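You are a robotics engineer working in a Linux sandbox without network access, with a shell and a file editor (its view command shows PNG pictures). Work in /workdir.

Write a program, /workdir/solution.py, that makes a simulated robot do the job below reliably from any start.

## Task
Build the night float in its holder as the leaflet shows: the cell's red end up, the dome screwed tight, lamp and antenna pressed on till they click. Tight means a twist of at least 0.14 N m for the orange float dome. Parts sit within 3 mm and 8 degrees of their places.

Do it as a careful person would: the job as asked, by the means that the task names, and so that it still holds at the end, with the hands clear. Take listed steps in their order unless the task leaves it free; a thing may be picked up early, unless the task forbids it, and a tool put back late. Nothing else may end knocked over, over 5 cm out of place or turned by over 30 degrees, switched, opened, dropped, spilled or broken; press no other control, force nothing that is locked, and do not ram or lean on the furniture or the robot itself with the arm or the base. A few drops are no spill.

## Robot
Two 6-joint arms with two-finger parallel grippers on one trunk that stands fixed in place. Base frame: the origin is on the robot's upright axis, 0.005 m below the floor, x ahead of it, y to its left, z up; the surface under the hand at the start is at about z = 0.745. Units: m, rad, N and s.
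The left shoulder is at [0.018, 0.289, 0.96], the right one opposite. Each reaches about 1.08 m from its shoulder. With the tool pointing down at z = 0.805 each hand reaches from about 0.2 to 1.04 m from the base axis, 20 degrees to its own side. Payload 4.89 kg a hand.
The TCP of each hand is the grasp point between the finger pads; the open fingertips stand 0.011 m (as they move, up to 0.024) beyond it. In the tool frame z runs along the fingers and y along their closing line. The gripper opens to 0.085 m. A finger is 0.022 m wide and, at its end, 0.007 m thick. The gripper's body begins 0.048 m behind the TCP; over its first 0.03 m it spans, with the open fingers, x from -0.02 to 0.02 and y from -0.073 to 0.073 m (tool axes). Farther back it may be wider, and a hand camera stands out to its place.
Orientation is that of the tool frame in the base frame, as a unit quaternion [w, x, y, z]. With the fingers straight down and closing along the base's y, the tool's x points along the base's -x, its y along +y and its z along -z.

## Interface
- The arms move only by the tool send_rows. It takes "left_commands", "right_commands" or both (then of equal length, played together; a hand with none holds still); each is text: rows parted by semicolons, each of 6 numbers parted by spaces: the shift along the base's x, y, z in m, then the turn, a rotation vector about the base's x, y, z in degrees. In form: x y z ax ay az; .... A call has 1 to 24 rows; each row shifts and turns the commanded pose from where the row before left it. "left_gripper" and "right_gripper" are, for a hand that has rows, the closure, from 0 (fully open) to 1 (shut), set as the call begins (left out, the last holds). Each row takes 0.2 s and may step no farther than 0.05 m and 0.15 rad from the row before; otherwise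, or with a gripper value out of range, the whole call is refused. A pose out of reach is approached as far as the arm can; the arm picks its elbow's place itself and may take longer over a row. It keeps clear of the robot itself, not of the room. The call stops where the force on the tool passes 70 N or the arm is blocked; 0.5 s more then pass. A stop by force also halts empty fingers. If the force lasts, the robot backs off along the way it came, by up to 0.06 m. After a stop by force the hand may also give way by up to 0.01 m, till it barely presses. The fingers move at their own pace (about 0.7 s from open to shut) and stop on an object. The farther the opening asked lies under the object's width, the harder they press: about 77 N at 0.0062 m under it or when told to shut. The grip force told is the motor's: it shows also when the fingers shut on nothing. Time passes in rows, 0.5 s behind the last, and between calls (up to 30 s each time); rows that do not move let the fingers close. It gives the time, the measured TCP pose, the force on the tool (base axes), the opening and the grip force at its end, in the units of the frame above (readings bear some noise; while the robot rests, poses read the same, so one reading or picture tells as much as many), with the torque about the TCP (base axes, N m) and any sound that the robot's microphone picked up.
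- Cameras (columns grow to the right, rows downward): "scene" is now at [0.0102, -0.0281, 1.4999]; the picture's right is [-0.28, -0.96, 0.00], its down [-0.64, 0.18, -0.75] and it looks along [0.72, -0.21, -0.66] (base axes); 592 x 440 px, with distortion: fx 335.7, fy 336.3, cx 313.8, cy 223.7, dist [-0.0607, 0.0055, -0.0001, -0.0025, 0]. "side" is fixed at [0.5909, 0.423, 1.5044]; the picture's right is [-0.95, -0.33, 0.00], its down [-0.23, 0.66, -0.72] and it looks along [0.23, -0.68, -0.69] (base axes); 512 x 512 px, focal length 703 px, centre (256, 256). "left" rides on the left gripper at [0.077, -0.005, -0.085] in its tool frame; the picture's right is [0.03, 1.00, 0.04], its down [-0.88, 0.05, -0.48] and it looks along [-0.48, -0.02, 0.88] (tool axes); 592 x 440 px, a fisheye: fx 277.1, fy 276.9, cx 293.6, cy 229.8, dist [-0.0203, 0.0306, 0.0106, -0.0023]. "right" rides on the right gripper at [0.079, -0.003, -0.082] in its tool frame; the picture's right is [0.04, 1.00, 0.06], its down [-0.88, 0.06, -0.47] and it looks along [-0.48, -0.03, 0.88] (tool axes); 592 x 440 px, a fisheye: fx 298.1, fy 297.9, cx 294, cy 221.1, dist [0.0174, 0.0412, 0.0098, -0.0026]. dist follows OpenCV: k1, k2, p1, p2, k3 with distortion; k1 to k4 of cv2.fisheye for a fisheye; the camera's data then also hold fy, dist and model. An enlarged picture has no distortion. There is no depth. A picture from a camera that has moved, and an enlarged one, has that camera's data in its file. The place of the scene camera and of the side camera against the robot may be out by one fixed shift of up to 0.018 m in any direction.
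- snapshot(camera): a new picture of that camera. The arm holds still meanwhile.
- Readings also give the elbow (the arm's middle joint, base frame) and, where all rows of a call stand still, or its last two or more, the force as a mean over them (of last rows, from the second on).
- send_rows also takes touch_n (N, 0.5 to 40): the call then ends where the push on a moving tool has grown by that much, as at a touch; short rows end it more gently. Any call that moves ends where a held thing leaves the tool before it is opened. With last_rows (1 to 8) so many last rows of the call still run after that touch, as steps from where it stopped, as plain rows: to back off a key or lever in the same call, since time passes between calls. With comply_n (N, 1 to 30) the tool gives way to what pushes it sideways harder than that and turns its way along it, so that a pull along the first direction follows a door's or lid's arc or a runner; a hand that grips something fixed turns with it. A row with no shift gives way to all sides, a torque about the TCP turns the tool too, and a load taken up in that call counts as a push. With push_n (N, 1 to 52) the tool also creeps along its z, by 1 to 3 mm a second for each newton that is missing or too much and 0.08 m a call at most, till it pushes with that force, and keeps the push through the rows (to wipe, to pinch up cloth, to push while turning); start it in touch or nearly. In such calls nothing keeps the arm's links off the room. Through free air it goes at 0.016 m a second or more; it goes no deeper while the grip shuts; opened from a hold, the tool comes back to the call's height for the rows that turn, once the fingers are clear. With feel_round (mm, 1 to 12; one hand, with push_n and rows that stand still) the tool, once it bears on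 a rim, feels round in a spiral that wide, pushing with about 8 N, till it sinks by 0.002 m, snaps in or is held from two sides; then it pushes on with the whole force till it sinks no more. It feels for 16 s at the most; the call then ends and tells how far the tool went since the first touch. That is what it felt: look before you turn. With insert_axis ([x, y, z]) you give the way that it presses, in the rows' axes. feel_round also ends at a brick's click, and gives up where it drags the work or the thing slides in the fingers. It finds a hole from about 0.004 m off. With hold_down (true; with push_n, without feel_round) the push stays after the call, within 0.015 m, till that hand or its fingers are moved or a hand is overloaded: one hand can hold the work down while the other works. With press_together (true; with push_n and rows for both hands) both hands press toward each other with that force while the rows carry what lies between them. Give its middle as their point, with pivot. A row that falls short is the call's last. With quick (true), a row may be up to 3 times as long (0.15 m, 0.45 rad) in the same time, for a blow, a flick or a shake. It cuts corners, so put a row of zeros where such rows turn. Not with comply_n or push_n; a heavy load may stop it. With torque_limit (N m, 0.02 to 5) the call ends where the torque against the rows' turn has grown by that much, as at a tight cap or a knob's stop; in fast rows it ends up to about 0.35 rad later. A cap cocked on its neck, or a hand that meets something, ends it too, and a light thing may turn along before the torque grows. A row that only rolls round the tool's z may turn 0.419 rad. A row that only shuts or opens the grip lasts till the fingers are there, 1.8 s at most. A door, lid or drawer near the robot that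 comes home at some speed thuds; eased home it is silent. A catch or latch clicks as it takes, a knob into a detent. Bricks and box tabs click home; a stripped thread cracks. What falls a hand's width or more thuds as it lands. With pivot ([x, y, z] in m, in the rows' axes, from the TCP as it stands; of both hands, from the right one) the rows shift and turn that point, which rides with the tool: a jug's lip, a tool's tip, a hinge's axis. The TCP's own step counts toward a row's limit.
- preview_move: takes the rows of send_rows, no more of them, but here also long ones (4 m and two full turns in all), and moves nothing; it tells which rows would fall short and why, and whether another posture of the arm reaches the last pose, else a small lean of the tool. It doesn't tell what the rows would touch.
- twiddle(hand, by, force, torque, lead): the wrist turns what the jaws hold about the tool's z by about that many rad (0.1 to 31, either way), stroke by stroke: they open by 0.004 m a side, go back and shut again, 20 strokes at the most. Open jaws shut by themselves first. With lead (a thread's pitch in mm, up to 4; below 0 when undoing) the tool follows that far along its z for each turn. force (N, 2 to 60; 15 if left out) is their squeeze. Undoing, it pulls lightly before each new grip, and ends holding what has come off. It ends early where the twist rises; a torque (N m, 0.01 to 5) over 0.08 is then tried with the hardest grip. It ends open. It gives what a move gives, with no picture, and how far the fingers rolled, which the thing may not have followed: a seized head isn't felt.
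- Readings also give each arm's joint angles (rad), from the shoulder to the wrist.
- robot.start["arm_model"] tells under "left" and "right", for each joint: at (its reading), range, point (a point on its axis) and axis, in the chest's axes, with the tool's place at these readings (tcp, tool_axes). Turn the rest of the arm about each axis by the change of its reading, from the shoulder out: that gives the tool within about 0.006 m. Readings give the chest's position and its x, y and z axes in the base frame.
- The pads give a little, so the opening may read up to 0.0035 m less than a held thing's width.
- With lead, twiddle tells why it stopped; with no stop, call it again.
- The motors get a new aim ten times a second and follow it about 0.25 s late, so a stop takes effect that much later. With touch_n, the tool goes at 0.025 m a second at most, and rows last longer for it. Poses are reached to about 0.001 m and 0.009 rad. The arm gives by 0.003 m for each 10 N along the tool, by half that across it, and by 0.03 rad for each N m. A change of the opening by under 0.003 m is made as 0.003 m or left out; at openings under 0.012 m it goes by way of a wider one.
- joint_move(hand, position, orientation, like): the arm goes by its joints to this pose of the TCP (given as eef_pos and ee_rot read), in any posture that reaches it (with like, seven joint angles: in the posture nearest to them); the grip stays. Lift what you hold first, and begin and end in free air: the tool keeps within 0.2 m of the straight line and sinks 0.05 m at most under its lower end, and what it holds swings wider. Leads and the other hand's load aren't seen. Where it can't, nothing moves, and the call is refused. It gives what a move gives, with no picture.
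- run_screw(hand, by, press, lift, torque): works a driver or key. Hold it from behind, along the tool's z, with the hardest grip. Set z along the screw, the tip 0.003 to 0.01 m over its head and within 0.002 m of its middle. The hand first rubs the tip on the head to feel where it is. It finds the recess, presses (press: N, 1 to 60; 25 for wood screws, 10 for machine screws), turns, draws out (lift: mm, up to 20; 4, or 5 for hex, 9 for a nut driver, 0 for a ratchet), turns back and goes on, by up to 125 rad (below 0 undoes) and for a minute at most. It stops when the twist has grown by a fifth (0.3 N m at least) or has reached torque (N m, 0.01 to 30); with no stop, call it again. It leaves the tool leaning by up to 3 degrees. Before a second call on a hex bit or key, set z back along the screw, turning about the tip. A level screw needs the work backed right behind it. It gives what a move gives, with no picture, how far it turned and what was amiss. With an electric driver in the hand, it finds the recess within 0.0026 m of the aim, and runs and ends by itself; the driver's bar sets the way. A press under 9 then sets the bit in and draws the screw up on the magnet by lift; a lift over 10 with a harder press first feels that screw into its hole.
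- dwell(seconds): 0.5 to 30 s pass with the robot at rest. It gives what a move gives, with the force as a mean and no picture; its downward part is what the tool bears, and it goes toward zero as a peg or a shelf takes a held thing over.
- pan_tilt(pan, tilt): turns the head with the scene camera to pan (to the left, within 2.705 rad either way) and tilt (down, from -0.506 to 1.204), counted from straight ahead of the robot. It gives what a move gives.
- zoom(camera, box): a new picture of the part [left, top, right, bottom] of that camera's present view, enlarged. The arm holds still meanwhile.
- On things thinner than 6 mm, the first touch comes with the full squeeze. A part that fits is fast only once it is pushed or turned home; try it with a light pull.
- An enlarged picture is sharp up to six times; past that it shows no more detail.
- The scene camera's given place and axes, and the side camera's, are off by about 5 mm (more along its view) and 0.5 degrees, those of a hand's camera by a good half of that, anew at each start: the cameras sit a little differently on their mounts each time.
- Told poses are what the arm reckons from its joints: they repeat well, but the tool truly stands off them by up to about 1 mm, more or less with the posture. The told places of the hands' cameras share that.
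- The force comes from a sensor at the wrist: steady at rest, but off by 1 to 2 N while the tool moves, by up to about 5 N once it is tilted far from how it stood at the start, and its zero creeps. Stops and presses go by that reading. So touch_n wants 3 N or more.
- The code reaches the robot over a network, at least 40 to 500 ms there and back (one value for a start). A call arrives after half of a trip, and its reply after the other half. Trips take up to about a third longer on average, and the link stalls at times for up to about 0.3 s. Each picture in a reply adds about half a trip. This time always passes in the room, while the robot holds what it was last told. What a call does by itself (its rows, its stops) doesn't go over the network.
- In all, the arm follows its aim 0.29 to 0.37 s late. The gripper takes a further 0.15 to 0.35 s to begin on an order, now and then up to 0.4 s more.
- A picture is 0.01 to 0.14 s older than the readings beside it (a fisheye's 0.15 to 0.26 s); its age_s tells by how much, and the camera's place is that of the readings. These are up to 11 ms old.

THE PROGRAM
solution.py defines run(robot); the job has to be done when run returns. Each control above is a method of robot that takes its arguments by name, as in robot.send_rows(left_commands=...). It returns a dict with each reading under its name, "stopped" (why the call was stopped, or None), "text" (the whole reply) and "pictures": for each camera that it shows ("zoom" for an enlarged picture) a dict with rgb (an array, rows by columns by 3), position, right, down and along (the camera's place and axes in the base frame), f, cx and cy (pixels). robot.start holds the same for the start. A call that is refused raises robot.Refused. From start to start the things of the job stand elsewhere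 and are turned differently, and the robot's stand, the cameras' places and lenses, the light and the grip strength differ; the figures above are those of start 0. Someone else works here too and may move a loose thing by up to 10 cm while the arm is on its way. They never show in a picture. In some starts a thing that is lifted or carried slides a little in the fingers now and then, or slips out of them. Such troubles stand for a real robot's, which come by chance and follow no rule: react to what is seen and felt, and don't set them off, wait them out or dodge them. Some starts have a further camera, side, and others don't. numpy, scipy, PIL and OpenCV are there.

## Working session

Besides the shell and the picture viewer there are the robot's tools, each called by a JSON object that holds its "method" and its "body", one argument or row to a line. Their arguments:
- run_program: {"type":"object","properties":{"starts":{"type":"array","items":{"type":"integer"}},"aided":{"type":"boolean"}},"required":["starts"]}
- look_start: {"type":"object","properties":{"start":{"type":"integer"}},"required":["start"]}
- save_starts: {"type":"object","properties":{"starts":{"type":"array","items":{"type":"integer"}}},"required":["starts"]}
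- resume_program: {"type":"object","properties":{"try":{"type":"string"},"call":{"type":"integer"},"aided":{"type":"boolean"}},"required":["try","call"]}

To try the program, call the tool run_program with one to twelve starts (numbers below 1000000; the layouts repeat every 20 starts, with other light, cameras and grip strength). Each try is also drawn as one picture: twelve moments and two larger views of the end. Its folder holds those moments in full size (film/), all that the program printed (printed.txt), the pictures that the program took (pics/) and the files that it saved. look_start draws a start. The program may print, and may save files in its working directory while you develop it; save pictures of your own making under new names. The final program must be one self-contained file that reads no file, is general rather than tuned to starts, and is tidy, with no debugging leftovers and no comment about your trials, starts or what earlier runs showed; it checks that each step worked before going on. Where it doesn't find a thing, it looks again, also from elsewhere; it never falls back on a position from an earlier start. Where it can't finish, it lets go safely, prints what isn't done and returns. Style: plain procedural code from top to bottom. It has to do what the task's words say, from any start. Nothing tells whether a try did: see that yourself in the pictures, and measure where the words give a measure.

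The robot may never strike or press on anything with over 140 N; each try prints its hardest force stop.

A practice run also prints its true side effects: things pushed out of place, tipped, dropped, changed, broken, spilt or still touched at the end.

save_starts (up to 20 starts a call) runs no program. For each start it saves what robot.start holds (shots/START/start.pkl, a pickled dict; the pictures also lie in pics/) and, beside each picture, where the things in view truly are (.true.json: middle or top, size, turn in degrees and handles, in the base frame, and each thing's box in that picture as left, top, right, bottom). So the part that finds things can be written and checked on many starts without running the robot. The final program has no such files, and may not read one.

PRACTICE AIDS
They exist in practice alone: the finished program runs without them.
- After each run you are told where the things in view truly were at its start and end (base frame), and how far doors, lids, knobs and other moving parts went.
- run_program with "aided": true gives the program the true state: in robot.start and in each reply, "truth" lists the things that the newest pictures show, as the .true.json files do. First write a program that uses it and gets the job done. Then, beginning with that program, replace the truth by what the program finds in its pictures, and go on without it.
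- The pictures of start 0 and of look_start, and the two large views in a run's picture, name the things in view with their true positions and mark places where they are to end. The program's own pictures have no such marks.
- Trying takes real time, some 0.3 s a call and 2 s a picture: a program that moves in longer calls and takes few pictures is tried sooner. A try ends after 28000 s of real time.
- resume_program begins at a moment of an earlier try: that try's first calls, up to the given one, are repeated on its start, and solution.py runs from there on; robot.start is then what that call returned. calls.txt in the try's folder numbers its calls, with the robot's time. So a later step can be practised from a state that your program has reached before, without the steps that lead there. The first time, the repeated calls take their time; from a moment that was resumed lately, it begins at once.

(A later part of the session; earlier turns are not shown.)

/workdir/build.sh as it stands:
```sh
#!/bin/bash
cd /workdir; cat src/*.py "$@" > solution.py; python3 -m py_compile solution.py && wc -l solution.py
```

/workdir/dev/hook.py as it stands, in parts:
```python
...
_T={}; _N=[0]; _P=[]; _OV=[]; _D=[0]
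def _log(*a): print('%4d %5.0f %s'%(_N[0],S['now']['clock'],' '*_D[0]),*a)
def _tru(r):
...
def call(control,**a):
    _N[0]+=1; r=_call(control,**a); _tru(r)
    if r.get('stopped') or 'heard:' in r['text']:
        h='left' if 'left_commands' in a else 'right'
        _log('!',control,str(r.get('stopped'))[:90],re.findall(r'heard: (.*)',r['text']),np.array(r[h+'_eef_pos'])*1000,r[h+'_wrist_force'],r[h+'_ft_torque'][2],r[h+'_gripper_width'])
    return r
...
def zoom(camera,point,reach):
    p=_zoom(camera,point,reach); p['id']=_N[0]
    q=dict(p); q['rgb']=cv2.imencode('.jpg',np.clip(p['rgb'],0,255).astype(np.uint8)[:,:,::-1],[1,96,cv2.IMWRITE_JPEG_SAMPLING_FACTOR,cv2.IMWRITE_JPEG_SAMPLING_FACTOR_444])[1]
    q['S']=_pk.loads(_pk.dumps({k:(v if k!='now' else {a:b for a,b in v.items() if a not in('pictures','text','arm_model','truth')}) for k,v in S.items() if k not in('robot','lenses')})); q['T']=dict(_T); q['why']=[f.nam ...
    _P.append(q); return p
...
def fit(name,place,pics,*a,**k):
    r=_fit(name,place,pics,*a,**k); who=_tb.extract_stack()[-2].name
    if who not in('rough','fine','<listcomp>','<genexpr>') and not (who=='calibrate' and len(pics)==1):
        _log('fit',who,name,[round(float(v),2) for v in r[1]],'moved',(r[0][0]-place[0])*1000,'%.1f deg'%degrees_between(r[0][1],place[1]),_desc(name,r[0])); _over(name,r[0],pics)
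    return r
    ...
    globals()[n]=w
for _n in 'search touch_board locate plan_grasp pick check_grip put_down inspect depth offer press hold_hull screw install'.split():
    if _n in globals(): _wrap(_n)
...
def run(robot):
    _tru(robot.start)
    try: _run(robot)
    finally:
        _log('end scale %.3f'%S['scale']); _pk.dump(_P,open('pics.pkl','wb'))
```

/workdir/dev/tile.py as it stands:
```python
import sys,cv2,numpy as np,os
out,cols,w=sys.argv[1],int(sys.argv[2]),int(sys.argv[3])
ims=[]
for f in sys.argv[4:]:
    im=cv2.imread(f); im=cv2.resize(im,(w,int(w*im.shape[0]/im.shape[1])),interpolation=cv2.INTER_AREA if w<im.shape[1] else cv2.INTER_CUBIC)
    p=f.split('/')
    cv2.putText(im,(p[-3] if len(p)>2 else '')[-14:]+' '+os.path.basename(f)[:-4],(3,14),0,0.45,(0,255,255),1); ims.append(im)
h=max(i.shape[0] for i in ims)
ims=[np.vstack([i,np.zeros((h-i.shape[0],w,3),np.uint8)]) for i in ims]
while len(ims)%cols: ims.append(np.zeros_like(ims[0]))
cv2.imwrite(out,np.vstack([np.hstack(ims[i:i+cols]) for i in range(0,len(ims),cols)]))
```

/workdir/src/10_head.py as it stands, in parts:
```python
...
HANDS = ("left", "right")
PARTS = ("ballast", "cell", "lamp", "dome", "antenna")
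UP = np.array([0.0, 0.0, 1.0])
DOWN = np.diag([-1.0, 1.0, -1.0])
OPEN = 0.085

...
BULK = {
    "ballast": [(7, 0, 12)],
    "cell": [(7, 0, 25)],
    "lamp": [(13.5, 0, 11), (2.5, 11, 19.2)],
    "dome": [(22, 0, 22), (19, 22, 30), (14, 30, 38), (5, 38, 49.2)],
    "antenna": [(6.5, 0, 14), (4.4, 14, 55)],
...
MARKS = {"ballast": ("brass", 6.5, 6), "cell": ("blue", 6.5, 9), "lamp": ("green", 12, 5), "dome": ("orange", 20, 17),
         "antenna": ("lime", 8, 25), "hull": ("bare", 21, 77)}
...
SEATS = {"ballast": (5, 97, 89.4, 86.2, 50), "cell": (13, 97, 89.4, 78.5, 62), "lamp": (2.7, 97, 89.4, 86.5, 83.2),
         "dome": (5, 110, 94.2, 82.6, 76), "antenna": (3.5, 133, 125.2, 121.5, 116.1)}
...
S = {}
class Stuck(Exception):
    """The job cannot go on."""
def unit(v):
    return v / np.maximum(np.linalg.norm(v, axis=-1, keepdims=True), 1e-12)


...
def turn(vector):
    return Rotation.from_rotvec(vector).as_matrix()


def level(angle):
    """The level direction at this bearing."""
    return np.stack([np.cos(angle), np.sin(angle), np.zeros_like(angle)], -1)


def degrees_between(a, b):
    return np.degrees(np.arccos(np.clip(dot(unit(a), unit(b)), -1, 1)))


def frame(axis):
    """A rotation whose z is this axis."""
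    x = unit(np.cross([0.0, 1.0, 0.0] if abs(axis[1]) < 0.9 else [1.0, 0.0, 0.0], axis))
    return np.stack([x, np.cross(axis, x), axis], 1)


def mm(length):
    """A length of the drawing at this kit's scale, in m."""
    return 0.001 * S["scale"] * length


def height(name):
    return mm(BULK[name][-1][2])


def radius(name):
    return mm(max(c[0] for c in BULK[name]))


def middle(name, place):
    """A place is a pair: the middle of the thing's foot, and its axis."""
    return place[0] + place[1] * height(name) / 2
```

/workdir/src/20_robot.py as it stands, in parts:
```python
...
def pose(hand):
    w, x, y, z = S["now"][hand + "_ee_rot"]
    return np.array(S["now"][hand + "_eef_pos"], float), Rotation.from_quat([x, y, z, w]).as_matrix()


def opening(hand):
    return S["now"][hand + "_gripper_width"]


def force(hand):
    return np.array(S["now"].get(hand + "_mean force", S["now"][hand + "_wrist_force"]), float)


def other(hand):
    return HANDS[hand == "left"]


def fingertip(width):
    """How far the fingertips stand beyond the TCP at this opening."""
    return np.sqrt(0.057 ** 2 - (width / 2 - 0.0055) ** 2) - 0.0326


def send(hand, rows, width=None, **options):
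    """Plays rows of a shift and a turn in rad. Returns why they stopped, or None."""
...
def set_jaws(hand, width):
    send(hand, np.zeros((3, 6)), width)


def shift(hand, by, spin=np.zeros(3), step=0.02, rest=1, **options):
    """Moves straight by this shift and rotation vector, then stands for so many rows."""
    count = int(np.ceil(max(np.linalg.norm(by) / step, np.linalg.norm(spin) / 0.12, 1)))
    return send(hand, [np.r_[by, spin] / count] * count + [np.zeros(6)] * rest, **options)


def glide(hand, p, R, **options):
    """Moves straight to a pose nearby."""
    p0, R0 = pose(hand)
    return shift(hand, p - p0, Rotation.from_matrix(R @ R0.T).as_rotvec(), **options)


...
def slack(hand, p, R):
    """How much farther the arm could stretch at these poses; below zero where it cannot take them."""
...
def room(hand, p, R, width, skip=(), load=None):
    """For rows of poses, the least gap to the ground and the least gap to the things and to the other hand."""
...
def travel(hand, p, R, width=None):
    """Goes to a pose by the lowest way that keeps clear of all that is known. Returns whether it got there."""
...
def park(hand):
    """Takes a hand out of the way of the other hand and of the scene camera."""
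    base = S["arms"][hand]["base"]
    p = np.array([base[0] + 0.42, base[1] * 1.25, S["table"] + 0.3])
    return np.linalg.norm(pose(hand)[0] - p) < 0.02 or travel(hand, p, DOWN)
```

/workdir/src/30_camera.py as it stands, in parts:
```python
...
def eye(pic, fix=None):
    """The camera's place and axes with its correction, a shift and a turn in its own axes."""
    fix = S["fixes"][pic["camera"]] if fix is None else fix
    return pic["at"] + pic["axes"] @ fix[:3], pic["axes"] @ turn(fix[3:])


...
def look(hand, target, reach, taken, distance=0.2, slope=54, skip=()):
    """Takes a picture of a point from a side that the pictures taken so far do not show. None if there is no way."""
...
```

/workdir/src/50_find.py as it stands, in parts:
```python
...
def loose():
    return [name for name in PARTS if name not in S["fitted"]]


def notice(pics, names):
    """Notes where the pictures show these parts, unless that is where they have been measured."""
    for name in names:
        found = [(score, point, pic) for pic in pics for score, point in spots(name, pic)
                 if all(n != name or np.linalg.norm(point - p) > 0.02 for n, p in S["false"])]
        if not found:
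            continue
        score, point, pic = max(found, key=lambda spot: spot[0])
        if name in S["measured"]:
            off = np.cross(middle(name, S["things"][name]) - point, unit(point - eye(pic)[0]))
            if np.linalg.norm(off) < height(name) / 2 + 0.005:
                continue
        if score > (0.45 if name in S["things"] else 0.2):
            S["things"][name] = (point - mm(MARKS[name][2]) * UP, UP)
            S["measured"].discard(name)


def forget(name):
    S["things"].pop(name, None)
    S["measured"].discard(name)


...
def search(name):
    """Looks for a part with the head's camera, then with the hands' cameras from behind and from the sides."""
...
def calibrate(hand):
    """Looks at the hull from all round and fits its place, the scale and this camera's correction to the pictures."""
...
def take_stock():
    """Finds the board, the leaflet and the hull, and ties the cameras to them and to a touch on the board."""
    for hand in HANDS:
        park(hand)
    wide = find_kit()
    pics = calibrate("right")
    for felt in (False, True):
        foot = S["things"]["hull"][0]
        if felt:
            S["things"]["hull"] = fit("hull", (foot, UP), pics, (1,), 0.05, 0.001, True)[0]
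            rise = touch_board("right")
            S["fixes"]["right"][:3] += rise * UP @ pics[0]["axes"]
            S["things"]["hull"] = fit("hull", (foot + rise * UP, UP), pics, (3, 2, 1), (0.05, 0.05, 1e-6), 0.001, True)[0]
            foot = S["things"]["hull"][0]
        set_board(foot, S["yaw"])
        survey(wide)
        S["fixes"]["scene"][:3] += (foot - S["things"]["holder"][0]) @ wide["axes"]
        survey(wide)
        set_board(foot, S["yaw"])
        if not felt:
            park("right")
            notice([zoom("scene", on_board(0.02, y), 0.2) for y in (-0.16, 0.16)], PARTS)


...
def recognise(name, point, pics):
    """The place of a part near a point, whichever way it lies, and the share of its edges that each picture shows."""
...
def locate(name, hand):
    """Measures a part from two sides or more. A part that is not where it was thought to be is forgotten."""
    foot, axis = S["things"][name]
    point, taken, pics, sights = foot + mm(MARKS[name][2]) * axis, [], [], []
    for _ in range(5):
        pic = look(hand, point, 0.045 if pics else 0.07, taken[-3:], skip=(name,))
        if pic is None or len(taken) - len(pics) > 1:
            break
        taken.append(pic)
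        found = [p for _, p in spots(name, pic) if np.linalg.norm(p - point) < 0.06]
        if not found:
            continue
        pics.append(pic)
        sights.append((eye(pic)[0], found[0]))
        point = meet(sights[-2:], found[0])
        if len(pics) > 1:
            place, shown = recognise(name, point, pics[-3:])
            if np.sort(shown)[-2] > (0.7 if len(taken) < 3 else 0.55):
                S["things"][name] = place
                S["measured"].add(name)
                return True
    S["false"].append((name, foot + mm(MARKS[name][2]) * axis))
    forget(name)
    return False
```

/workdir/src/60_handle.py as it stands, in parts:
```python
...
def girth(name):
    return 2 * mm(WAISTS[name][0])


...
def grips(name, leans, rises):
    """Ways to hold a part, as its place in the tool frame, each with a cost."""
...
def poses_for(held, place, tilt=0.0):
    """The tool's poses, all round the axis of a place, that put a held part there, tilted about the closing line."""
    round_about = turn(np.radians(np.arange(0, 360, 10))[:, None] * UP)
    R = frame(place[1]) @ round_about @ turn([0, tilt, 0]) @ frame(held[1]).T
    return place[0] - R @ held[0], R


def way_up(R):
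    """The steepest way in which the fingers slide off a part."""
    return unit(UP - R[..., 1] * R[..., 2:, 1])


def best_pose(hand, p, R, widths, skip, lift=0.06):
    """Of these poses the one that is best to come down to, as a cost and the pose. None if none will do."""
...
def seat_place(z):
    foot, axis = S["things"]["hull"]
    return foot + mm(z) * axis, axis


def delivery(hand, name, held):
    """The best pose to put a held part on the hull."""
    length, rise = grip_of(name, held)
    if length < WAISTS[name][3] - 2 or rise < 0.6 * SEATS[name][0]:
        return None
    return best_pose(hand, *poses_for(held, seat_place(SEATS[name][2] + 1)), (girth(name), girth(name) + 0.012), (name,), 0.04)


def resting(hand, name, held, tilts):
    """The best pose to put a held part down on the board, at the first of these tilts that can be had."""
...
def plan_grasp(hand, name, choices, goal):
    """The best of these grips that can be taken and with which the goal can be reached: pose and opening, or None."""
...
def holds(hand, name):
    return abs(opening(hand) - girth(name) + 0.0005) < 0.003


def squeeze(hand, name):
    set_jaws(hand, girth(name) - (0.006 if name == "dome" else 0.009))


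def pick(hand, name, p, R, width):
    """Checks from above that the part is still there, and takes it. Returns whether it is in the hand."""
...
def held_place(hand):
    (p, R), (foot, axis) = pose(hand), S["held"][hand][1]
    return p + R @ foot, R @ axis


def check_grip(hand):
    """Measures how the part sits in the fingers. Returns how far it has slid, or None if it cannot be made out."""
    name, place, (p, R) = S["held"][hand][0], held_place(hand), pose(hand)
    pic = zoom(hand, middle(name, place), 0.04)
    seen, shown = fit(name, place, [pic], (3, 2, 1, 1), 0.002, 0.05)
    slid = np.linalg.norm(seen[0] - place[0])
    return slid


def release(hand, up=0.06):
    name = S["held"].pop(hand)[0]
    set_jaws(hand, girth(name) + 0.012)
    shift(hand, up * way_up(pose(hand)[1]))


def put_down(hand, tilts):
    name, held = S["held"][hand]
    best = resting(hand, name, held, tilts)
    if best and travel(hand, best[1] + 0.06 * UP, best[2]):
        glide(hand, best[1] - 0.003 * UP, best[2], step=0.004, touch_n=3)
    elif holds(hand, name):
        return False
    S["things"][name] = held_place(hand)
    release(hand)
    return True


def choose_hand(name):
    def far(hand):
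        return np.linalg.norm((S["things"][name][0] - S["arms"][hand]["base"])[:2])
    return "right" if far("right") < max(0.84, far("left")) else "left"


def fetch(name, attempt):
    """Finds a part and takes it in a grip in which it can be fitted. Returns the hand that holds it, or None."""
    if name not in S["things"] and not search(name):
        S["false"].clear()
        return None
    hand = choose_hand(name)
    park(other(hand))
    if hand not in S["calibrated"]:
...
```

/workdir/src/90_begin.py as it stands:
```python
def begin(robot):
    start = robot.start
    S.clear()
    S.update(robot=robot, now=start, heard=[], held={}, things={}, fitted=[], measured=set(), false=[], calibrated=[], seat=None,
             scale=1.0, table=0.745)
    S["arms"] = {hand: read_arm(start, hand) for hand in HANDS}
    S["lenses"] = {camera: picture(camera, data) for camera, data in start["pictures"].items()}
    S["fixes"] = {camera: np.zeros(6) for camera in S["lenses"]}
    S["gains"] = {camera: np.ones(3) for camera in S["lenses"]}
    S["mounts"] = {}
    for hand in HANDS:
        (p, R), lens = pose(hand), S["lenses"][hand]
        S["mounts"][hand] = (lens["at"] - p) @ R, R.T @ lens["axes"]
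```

```bash
cd /workdir && wc -l src/* dev/hook.py; cut -c1-190 runs/014_start3/printed.txt | head -70; rm -f view/t.png; python3 dev/tile.py view/t.png 9 210 runs/014_start3/o*.jpg; ls runs/014_start3 | head; du -sh runs/014_start3; df -h . | tail -1
```

```text
  117 src/10_head.py
  231 src/20_robot.py
  111 src/30_camera.py
  131 src/40_fit.py
  277 src/50_find.py
  194 src/60_handle.py
  153 src/70_build.py
   15 src/90_begin.py
   13 src/95_run.py
   63 dev/hook.py
 1305 total
  16    27  fit calibrate hull [0.82, 0.74, 0.82, 0.9] moved [-0.5  0.  -4.3] 0.0 deg mid [720.6 -67.3 801.7] tilt 0.0 | err [ 0.6 -0.3  0.7] true tilt 0
  19    33  fit take_stock hull [0.82, 0.74, 0.82, 0.91] moved [-0.1 -0.2 -1.3] 0.0 deg mid [720.4 -67.5 800.6] tilt 0.0 | err [ 0.4 -0.5 -0.4] true tilt 0
  21    42   ! send_rows stopped in row 18 (right hand): the force on the tool changed by as much as was asked; the [] [624.3 -24.  781.5] [-0.3, -0.2, 1.5] 0.01 0.0199
  22    44  touch_board right -> -0.001195 0.0s
  22    44  fit take_stock hull [0.82, 0.74, 0.82, 0.91] moved [-0.1 -0.2 -0. ] 0.0 deg mid [720.5 -67.5 800.8] tilt 0.0 | err [ 0.5 -0.5 -0.2] true tilt 0
  26    51    recognise cell [0.72, 0.86] mid [789.2  47.7 769.4] tilt 0.0 | err [ 1.2 -0.3  0.4] true tilt 0 1.7s
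  26    51   locate cell right -> True 1.9s
  31    61    recognise ballast [0.97, 0.95] mid [757.9   6.2 763.1] tilt 0.0 | err [0.9 0.2 0.1] true tilt 0 0.1s
  31    61   locate ballast right -> True 0.2s
  31    61   plan_grasp right ballast -> ([757.9   6.2 786.5], R(z [ 0.  0. -1.] x [-0.6 -0.8  0. ]), 0.02963) 0.0s
  33    64    fit pick ballast [0.95] moved [-0.1 -0.1 -0. ] 0.0 deg mid [757.8   6.  763.1] tilt 0.0 | err [0.8 0.  0.1] true tilt 0
  36    71   pick right ballast -> True 0.1s
  39    74     fit check_grip ballast [0.78] moved [-0.3  0.  -0. ] 0.1 deg mid [719.8 -67.2 857.8] tilt 0.2 | err [-0.2 -0.2 -0.2] true tilt 0
  39    74    check_grip right -> 0.0002838 0.0s
  40    77    depth right -> 85.78 0.0s
  40    77   offer right -> True 0.1s
  46    86    fit inspect hull [0.91, 0.8] moved [ 0.3 -0.2  0.2] 0.1 deg mid [720.7 -67.7 801. ] tilt 0.1 | err [ 0.7 -0.7 -0. ] true tilt 0
  46    86   inspect right ballast -> None 0.3s
  46    86  install ballast -> None 2.6s
  56   111   fit calibrate hull [0.81, 0.89, 0.87, 0.68] moved [0.1 0.2 0. ] 0.2 deg mid [720.6 -66.8 800.4] tilt 0.2 | err [ 0.6  0.2 -0.6] true tilt 0
  60   117    fit inspect hull [0.71, 0.88] moved [-0.2 -0.2 -0.4] 0.1 deg mid [720.3 -67.1 800. ] tilt 0.3 | err [ 0.3 -0.1 -1. ] true tilt 0
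  60   117   inspect left -> None 0.3s
  64   125    recognise cell [0.85, 0.79] mid [788.8  48.1 769.2] tilt 0.0 | err [0.8 0.1 0.2] true tilt 0 1.5s
  64   125   locate cell left -> True 1.6s
  64   125   plan_grasp left cell -> ([788.8  48.1 794.1], R(z [ 0.  0. -1.] x [ 0.8 -0.6  0. ]), 0.02951) 0.0s
  66   129    fit pick cell [0.67] moved [ 0.1 -0.1 -0. ] 0.0 deg mid [788.9  48.  769.2] tilt 0.0 | err [ 0.9 -0.   0.2] true tilt 0
  69   136   pick left cell -> True 0.1s
  72   139     fit check_grip cell [0.54] moved [ 0.4 -0.3 -0.3] 0.4 deg mid [720.7 -67.2 862.1] tilt 0.7 | err [ 0.7 -0.2 -0.9] true tilt 0
  72   139    check_grip left -> 0.0005664 0.1s
  73   143    depth left -> 78.32 0.0s
  73   143   offer left -> True 0.1s
  79   153    fit inspect hull [0.65, 0.83] moved [ 0.2  0.3 -0.1] 0.1 deg mid [720.4 -66.9 799.9] tilt 0.3 | err [ 0.4  0.1 -1.1] true tilt 0
  79   153   inspect left cell -> None 0.3s
  79   153  install cell -> None 3.6s
  84   165    fit inspect hull [0.85, 0.69] moved [ 0.2 -0.5  1.3] 0.3 deg mid [720.5 -67.6 801.2] tilt 0.7 | err [ 0.5 -0.6  0.2] true tilt 0
  84   165   inspect right -> None 0.3s
  88   172    recognise antenna [0.82, 0.99] mid [ 751.4 -230.8  783.7] tilt 0.0 | err [ 0.4 -0.8 -0.3] true tilt 0 0.1s
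  88   172   locate antenna right -> True 0.2s
  92   177    recognise lamp [0.95, 0.93] mid [ 737.8 -186.2  766.4] tilt 0.0 | err [ 0.8 -0.2  0.4] true tilt 0 0.1s
  92   177   locate lamp right -> True 0.3s
  92   177   plan_grasp right lamp -> ([ 737.8 -186.2  783.7], R(z [ 0.  0. -1.] x [-0.5  0.9  0. ]), 0.04186) 0.0s
  94   179    fit pick lamp [0.93] moved [-0.1  0.1 -0. ] 0.0 deg mid [ 737.8 -186.1  766.4] tilt 0.0 | err [ 0.8 -0.1  0.4] true tilt 0
  97   187   pick right lamp -> True 0.1s
 100   191     fit check_grip lamp [0.86] moved [ 0.4 -0.2  2.2] 1.0 deg mid [721.  -68.5 863.4] tilt 1.2 | err [ 1.  -0.5 -1.6] true tilt 1
 100   191    check_grip right -> 0.002238 0.1s
 101   194    depth right -> 80.68 0.0s
 101   194   offer right -> True 0.1s
 124   221   press right [-200. -200. -100.] -> None 0.1s
 130   231    fit inspect hull [0.81, 0.85] moved [0.2 0.2 0.1] 0.4 deg mid [720.7 -67.1 801.3] tilt 0.4 | err [ 0.7 -0.1  0.3] true tilt 0
 130   231    fit inspect lamp [0.86, 0.92] moved [ 0.  -0.5  0.8] 0.2 deg mid [720.5 -67.7 848.5] tilt 0.2 | err [ 0.5 -0.7 -0.5] true tilt 0
 130   231   inspect right lamp -> 0.8418 0.4s
 130   231  install lamp -> None 1.5s
 134   237    recognise dome [0.96, 0.99] mid [ 683.1 -279.1  780.9] tilt 0.0 | err [ 0.1 -0.1 -0.1] true tilt 0 0.2s
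 134   237   locate dome right -> True 0.4s
 134   237   plan_grasp right dome -> ([ 683.1 -279.1  784.2], R(z [ 0.  0. -1.] x [-0.5  0.9  0. ]), 0.05845) 0.0s
 136   240    fit pick dome [0.91] moved [ 0.1 -0.2  0. ] 0.0 deg mid [ 683.2 -279.2  780.9] tilt 0.0 | err [ 0.2 -0.2 -0.1] true tilt 0
 139   248   pick right dome -> True 0.1s
 142   251     fit check_grip dome [0.81] moved [-0.1  0.3  0.6] 0.4 deg mid [720.7 -67.5 889.9] tilt 0.1 | err [-0.3  0.5  0.9] true tilt 0
 142   251    check_grip right -> 0.0006965 0.1s
 143   256    ! send_rows stopped in row 21 (right hand): the force on the tool changed by as much as was asked; the [] [720.6 -67.8 865.1] [-0.3, -0.1, 1.2] -0.01 0.042
 143   256    depth right -> 81.86 0.0s
 143   256   offer right -> True 0.1s
 150   276    hold_hull left -> 1.571 0.0s
 215   469    ! send_rows stopped in row 8 (right hand): the torque grew by the amount asked; the commanded pose is  [] [720.9 -67.6 861.8] [1.0, -0.1, 0.9] -0.13 0.0428
 220   480    ! send_rows stopped in row 13 (right hand): the torque grew by the amount asked; the commanded pose is [] [720.8 -67.4 861.3] [0.3, 0.4, 0.5] -0.13 0.0424
 232   504   screw right -> stopped in row 13 (right hand): the torq 0.5s
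 236   511    fit inspect hull [0.73, 0.88] moved [ 0.2 -1.   0. ] 0.2 deg mid [720.9 -68.  801.3] tilt 0.4 | err [ 0.9 -1.   0.3] true tilt 0
 236   511    fit inspect dome [0.93, 0.96] moved [-0.  -0.3  1.1] 0.3 deg mid [720.7 -68.2 856.4] tilt 0.1 | err [ 0.7 -0.2  1.4] true tilt 0
 236   511   inspect right dome -> 1.166 0.5s
 236   511  install dome -> None 1.6s
calls.txt
film
film.png
o0007_hull.jpg
o0011_hull.jpg
o0014_hull.jpg
o0016_hull.jpg
o0024_cell.jpg
o0026_cell.jpg
o0028_ballast.jpg
30M	runs/014_start3
/dev/vda        252G  2.2G   79G   3% /
```

View /workdir/view/t.png

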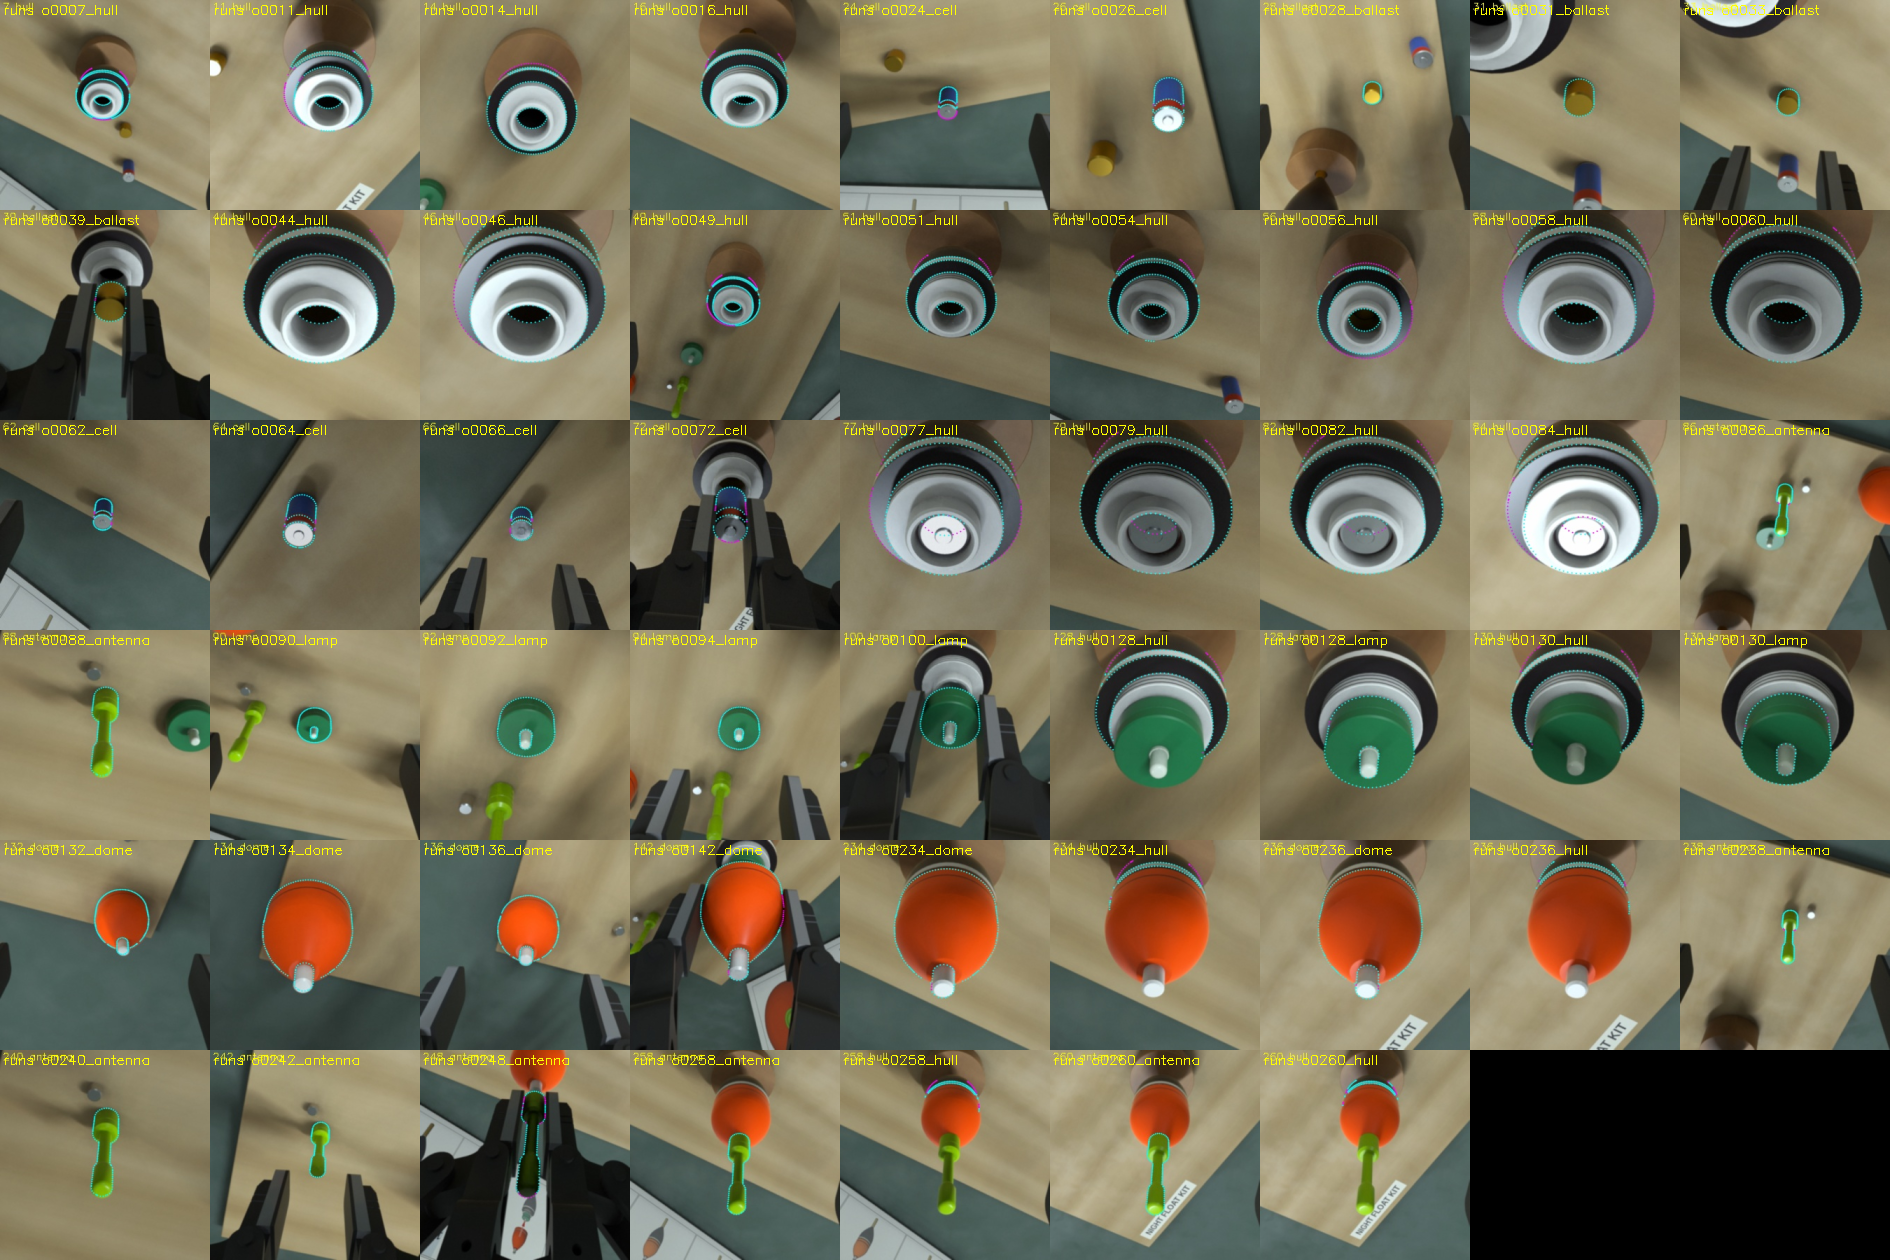

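```bash
cd /workdir && python3 - <<'E'
s=open('/workdir/src/50_find.py').read()
s=s.replace('''S["measured"].discard(name)''','''S["measured"].pop(name, None)''').replace('''S["measured"].add(name)''','''S["measured"][name] = hand''')
s=s.replace('''        pic = look(hand, point, 0.045 if pics else 0.07, taken[-3:], skip=(name,))
        if pic is None or len(taken) - len(pics) > 1:
            break
''','''        pic = len(taken) - len(pics) < 2 and look(hand, point, 0.045 if pics else 0.07, taken[-3:], skip=(name,))
        if not pic:
            break
''')
s=s.replace('''    S["false"].append((name, foot + mm(MARKS[name][2]) * axis))
    forget(name)
    return False''','''    if taken:
        S["false"].append((name, foot + mm(MARKS[name][2]) * axis))
        forget(name)
    return False''')
s=s.replace('''            S["things"]["hull"] = fit("hull", (foot, UP), pics, (1,), 0.05, 0.001, True)[0]
''','')
open('/workdir/src/50_find.py','w').write(s)

s=open('/workdir/src/60_handle.py').read()
s=s.replace('''S["measured"].discard(name)''','''S["measured"].pop(name, None)''')
i=s.index('def check_grip')
s=s[:i]+'''def check_grip(hand):
    """Measures how the part sits in the fingers. Returns whether it has slid, or None if it cannot be made out."""
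    name, place, (p, R) = S["held"][hand][0], held_place(hand), pose(hand)
    if not holds(hand, name):
        return None
    pic = zoom(hand, middle(name, place), 0.04)
    seen, shown = fit(name, place, [pic], (1.5, 1, 1), 0.0003, 0.01)
    free, more = fit(name, place, [pic], (6, 4, 3, 2, 1, 1), 0.01, 0.3)
    if more[0] < 0.65:
        starts = [(place[0] + R @ [x, 0, z], turn(tilt * R[:, 1]) @ place[1])
                  for x in (-0.006, 0, 0.006) for z in (-0.006, 0, 0.006) for tilt in (-0.6, 0, 0.6)]
        free, more = max((fit(name, start, [pic], (5, 3, 2, 1, 1), 0.01, 0.3) for start in starts), key=lambda r: r[1][0])
    slid = more[0] > shown[0] + 0.15 or np.linalg.norm(seen[0] - place[0]) > 0.0009
    if slid:
        seen, shown = free, more
    if shown[0] < 0.35:
        return None
    S["held"][hand] = name, ((seen[0] - p) @ R * [1, 0, 1], unit(seen[1] @ R * [1, 0, 1]))
    return slid


def release(hand, name):
    S["held"].pop(hand, None)
    set_jaws(hand, girth(name) + 0.012)
    shift(hand, 0.06 * way_up(pose(hand)[1]))


def put_down(hand, tilts=(0, 20, -20, 40, -40, 90, -90, 65, -65)):
    """Puts what a hand holds on a free spot of the board."""
    name, held = S["held"][hand]
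    best = holds(hand, name) and resting(hand, name, held, tilts)
    if best and travel(hand, best[1] + 0.06 * UP, best[2]):
        glide(hand, best[1] - 0.006 * UP, best[2], step=0.004, touch_n=3)
    elif holds(hand, name):
        raise Stuck("there is no way to put the %s down" % name)
    if holds(hand, name):
        S["things"][name] = held_place(hand)
    release(hand, name)


'''
open('/workdir/src/60_handle.py','w').write(s)
s=open('/workdir/src/90_begin.py').read()
s=s.replace("measured=set(), false=[], calibrated=[], seat=None,","measured={}, false=[], calibrated=[],")
open('/workdir/src/90_begin.py','w').write(s)
E
cat > src/70_build.py <<'E'
# ---------------------------------------------------------------- building

def inspect(hand, name):
    """Measures the hull anew from two sides, with a part's seat in view. Returns the pictures."""
    park(other(hand))
    if hand not in S["calibrated"]:
        calibrate(hand)
    aim, pics = {"dome": 98, "antenna": 120}.get(name, 85), []
    for _ in range(3):
        pic = look(hand, seat_place(aim)[0], mm(aim - 45) * 0.8, pics, 0.11 + mm(aim) * 0.7, 54, ("hull",) + PARTS)
        pics += [pic] if pic else []
        if len(pics) > 1:
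            place, shown = fit("hull", S["things"]["holder"], pics, (4, 3, 2, 1, 1), (0.002, 0.002, 0.0002), 0.02)
            if shown.mean() > 0.35:
                S["things"]["hull"], S["measured"]["hull"] = place, hand
                return pics
    raise Stuck("the hull is not seen in its holder")


def in_bore(hand, name):
    """Whether the ballast or the cell shows in the hull's bore."""
    top = seat_place(SEATS[name][4] + 0.001 * height(name) / mm(0.001))
    pics = []
    for _ in range(2):
        pic = look(hand, seat_place(80)[0], 0.025, pics, 0.16, 80, ("hull",) + PARTS)
        if pic:
            pics.append(pic)
    return True


def on_seat(hand, name):
    """Looks at a part that was let go over the hull. Returns how far (mm) it sits above home, or None if it is off."""
    forget(name)
    pics = inspect(hand, name)
    place, shown = recognise(name, seat_place(max(SEATS[name][3:]) + MARKS[name][2] - 3)[0], pics)
    if shown.mean() < 0.55:
        return 0.0 if name in PARTS[:2] and in_bore(hand, name) else None
    S["things"][name], S["measured"][name] = place, hand
    off = (place[0] - seat_place(SEATS[name][4])[0]) @ frame(S["things"]["hull"][1]) / mm(1)
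    straight = np.hypot(*off[:2]) < 2.5 and degrees_between(place[1], S["things"]["hull"][1]) < 7
    return off[2] if straight and name in PARTS[2:] else None


def fetch(name):
    """Finds a part and takes it in a grip in which it can be fitted. Returns the hand that holds it, or None.

    A part that cannot be taken that way is moved to a free spot of the board, nearer to upright.
    """
    if name not in S["things"] and not search(name):
        S["false"].clear()
        return None
    far = {hand: np.linalg.norm((S["things"][name][0] - S["arms"][hand]["base"])[:2]) for hand in HANDS}
    for hand in HANDS[::-1] if far["right"] < max(0.84, far["left"]) else HANDS:
        park(other(hand))
        if S["measured"].get("hull") != hand:
            inspect(hand, name)
        for near in [n for n in loose() if n != name and n in S["things"] and n not in S["measured"]]:
            if np.linalg.norm(S["things"][near][0] - S["things"][name][0]) < radius(name) + radius(near) + 0.045:
                locate(near, hand)
        if S["measured"].get(name) != hand and not locate(name, hand):
            if name in S["things"]:
                continue
            return None
        choices = grips(name, range(-90, 91, 15), [SEATS[name][0]])
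        grasp = plan_grasp(hand, name, choices, lambda held: delivery(hand, name, held))
        if grasp:
            return hand if pick(hand, name, *grasp) else None
        choices = grips(name, range(-150, 151, 15), (2, -4, -10))
        for tilts in ((0,), (20, -20, 35, -35) if radius(name) > height(name) / 3 else (), (90, -90)):
            grasp = plan_grasp(hand, name, choices, lambda held: resting(hand, name, held, tilts))
            if grasp:
                if pick(hand, name, *grasp):
                    put_down(hand)
                return None
    S["measured"].clear()
    return None


def depth(hand):
    """The height of the held part's foot on the hull, in mm."""
    foot, axis = S["things"]["hull"]
    return (held_place(hand)[0] - foot) @ axis / mm(1)


def offer(hand, name):
    """Brings the held part over the hull and lowers it into its seat. Returns whether it went in.

    If it has slid in the fingers it is lined up again. If it bears on the rim, it is tried a little to each side.
    """
    _, free, rim, inside, home = SEATS[name]
    nudges = [np.zeros(3)] * 2 + list(0.002 * level(np.radians((0, 180, 60, 240, 120, 300))))
    for _ in range(14):
        best = nudges and delivery(hand, name, S["held"][hand][1])
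        if not best:
            return False
        R = best[2]

        def at(z):
            return seat_place(z)[0] - R @ S["held"][hand][1][0] + nudges[0]

        near = np.linalg.norm(at(free) - pose(hand)[0]) < 0.012 and np.abs(R - pose(hand)[1]).max() < 0.2
        if not near and not travel(hand, at(free + 20), R):
            return False
        glide(hand, at(free), R)
        slid = check_grip(hand)
        if slid is None:
            return False
        if slid:
            continue
        glide(hand, at(free), R)
        glide(hand, at(inside if name in PARTS[:2] else home - 2), R, step=0.0015, touch_n=3)
        if not holds(hand, name):
            return False
        if not check_grip(hand) and depth(hand) < inside + 1.2:
            return True
        glide(hand, at(free), R)
        nudges.pop(0)
    return False


def take_hold(hand, name, rise, R=None):
    """Comes down round a part on the hull, with the fingertips this far (mm) above its home. Returns the pose."""
    held = ((fingertip(girth(name)) + mm(rise)) * UP, -UP)
    foot = np.r_[S["things"][name][0][:2], seat_place(SEATS[name][4])[0][2]]
    if R is None:
        best = best_pose(hand, *poses_for(held, (foot, UP)), (girth(name) + 0.01,), ("hull",) + PARTS)
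        R = best[2] if best else DOWN
    p = foot - R @ held[0]
    if not travel(hand, p + 0.06 * UP, R, girth(name) + 0.01) or glide(hand, p, R, step=0.005, touch_n=5):
        raise Stuck("the %s cannot be reached on the hull" % name)
    return p, R


def clicked():
    """Whether the last thing heard of a push fit was its click."""
    return [word for word in S["heard"] if word in ("snap", "click", "pop")][-1:] in (["snap"], ["click"])


def press(hand, name):
    """Presses the lamp or the antenna straight down till it clicks, and eases off. Returns whether it clicked."""
    start = take_hold(hand, name, 4.7)[0]
    zero = force(hand)[2]
    squeeze(hand, name)

    def step(dz):
        shift(hand, np.r_[0.5 * (start - pose(hand)[0])[:2], dz])

    for _ in range(40):
        if not holds(hand, name) or force(hand)[2] - zero > (8 if clicked() else 55) or start[2] - pose(hand)[0][2] > mm(8):
            break
        step(-0.002)
    for _ in range(20):
        if force(hand)[2] - zero < 2.5:
            break
        step(min(0.005, (force(hand)[2] - zero) / 2400))
    release(hand, name)
    return clicked()


def hold_hull(hand):
    """Grips the hull from the side, under its shoulder. Returns the bearing of the hand from the hull."""
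    park(other(hand))
    axis = np.array([np.sin(np.radians(75)), 0, -np.cos(np.radians(75))])
    p, R = poses_for((0.008 * UP - mm(61) * axis, axis), S["things"]["holder"])
    way = [p - back * R[:, :, 2] for back in (0, 0.02, 0.045, 0.07)]
    gap = np.min([room(hand, q, R, 0.07, ("hull", "cell", "lamp", "dome")) for q in way], (0, 1))
    reach = np.min([slack(hand, q, R) for q in way], 0)
    cost = degrees_between(-R[:, :, 2] * [1, 1, 0], level(np.radians(110))) / 30 + 200 * np.clip(0.012 - gap, 0, 1)
    for i in [i for i in np.argsort(cost) if gap[i] > 0.003 and reach[i] > 0.003][:5]:
        if not travel(hand, way[-1][i], R[i], 0.07):
            continue
        if not glide(hand, p[i], R[i], step=0.005, touch_n=6):
            glide(hand, p[i], R[i])
            set_jaws(hand, mm(44) - 0.006)
            if abs(opening(hand) - mm(43)) < 0.003:
                return np.arctan2(-R[i, 1, 2], -R[i, 0, 2])
        let_hull_go(hand)
    raise Stuck("the hull cannot be held")


def let_hull_go(hand):
    set_jaws(hand, 0.07)
    shift(hand, -0.07 * pose(hand)[1][:, 2])
    park(hand)


def twist(hand):
    return S["now"][hand + "_ft_torque"][2]


def screw(hand, name):
    """Screws the dome down in strokes while the other hand holds the hull. Returns whether it came tight."""
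    bearing, snug, tight = hold_hull(other(hand)), False, False
    try:
        S["things"][name] = S["things"]["holder"][0] + mm(81) * UP, UP
        p, R = take_hold(hand, name, 9, turn((bearing + np.radians(44)) * UP) @ DOWN)
        zero = twist(hand)
        for _ in range(18):
            glide(hand, p, R)
            squeeze(hand, name)
            if not holds(hand, name):
                break
            if not snug:
                snug = send(hand, [np.radians([0, 0, 0, 0, 0, -4])] * 22, push_n=4, torque_limit=0.08)
            elif send(hand, [np.radians([0, 0, 0, 0, 0, -1.5])] * 24, torque_limit=TIGHT):
                for _ in range(25):
                    shift(hand, np.zeros(3), np.radians(-0.6) * UP)
                    tight = twist(hand) - zero > TIGHT
                    if tight:
                        break
            if tight:
                break
            set_jaws(hand, girth(name) + 0.01)
            glide(hand, p, R)
    finally:
        release(hand, name)
        park(hand)
        let_hull_go(other(hand))
    return tight


def install(name):
    """Fetches a part, puts it on the hull and makes it fast, beginning again wherever a check fails."""
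    for _ in range(12):
        hand = fetch(name)
        if not hand:
            continue
        S["heard"].clear()
        if offer(hand, name):
            release(hand, name)
        elif holds(hand, name):
            put_down(hand)
            continue
        else:
            release(hand, name)
        fasten = {"lamp": press, "dome": screw, "antenna": press}.get(name)
        hand = "right" if fasten else hand
        above, fast = on_seat(hand, name), not fasten
        for _ in range(3):
            if above is not None and not (fast and above < 2.6):
                fast = fasten(hand, name)
                above = on_seat(hand, name)
        if above is not None:
            if not (fast and above < 2.6):
                raise Stuck("the %s does not go home" % name)
            S["things"][name] = seat_place(SEATS[name][4])
            S["fitted"].append(name)
            return
    raise Stuck("the %s could not be brought to its seat" % name)


E
cat > src/95_run.py <<'E'
def run(robot):
    begin(robot)
    S["board"] = (np.array([0.75, 0, 0.7]), np.eye(3), np.array([0.3, 0.5, 0.16]))
    S["leaflet"] = (np.array([1.2, 0, 0.8]), np.eye(3), np.array([0.38, 0.6, 0.2]))
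    try:
        take_stock()
        S["measured"]["hull"] = "right"
        for name in PARTS:
            install(name)
        print("The night float is built.")
    except Stuck as reason:
        print("Not done: %s. Still to be fitted: %s." % (reason, ", ".join(loose())))
    for hand in HANDS:
        park(hand)
E
sed -i 's/^OPEN = 0.085/OPEN = 0.085\nTIGHT = 0.26/' src/10_head.py
python3 - <<'E'
s=open('/workdir/dev/hook.py').read()
s=s.replace("def _log(*a): print('%4d %5.0f %s'%(_N[0],S['now']['clock'],' '*_D[0]),*a)","_LF=open('log.txt','w')\ndef _log(*a): print('%d %.0f%s'%(_N[0],S['now']['clock'],' '*_D[0]),*a,file=_LF,flush=True)")
s=s.replace("put_down inspect depth","put_down on_seat in_bore depth").replace("str(r.get('stopped'))[:90]","re.sub(r'^.*?: ','',str(r.get('stopped')))[:50]")
s=s.replace("_log('end scale %.3f'%S['scale']);","_log('end scale %.3f'%S['scale'],'heights',{n:round((t['centre'][2]-_T['hull']['centre'][2])/mm(1)+44.7-BULK[n][-1][2]/2-SEATS[n][4],1) for n,t in _T.items() if n in PARTS},'hull tilt',_T.get('hull',{}).get('tilt'));")
open('/workdir/dev/hook.py','w').write(s)
E
./build.sh dev/hook.py
```

```text
1391 solution.py
```

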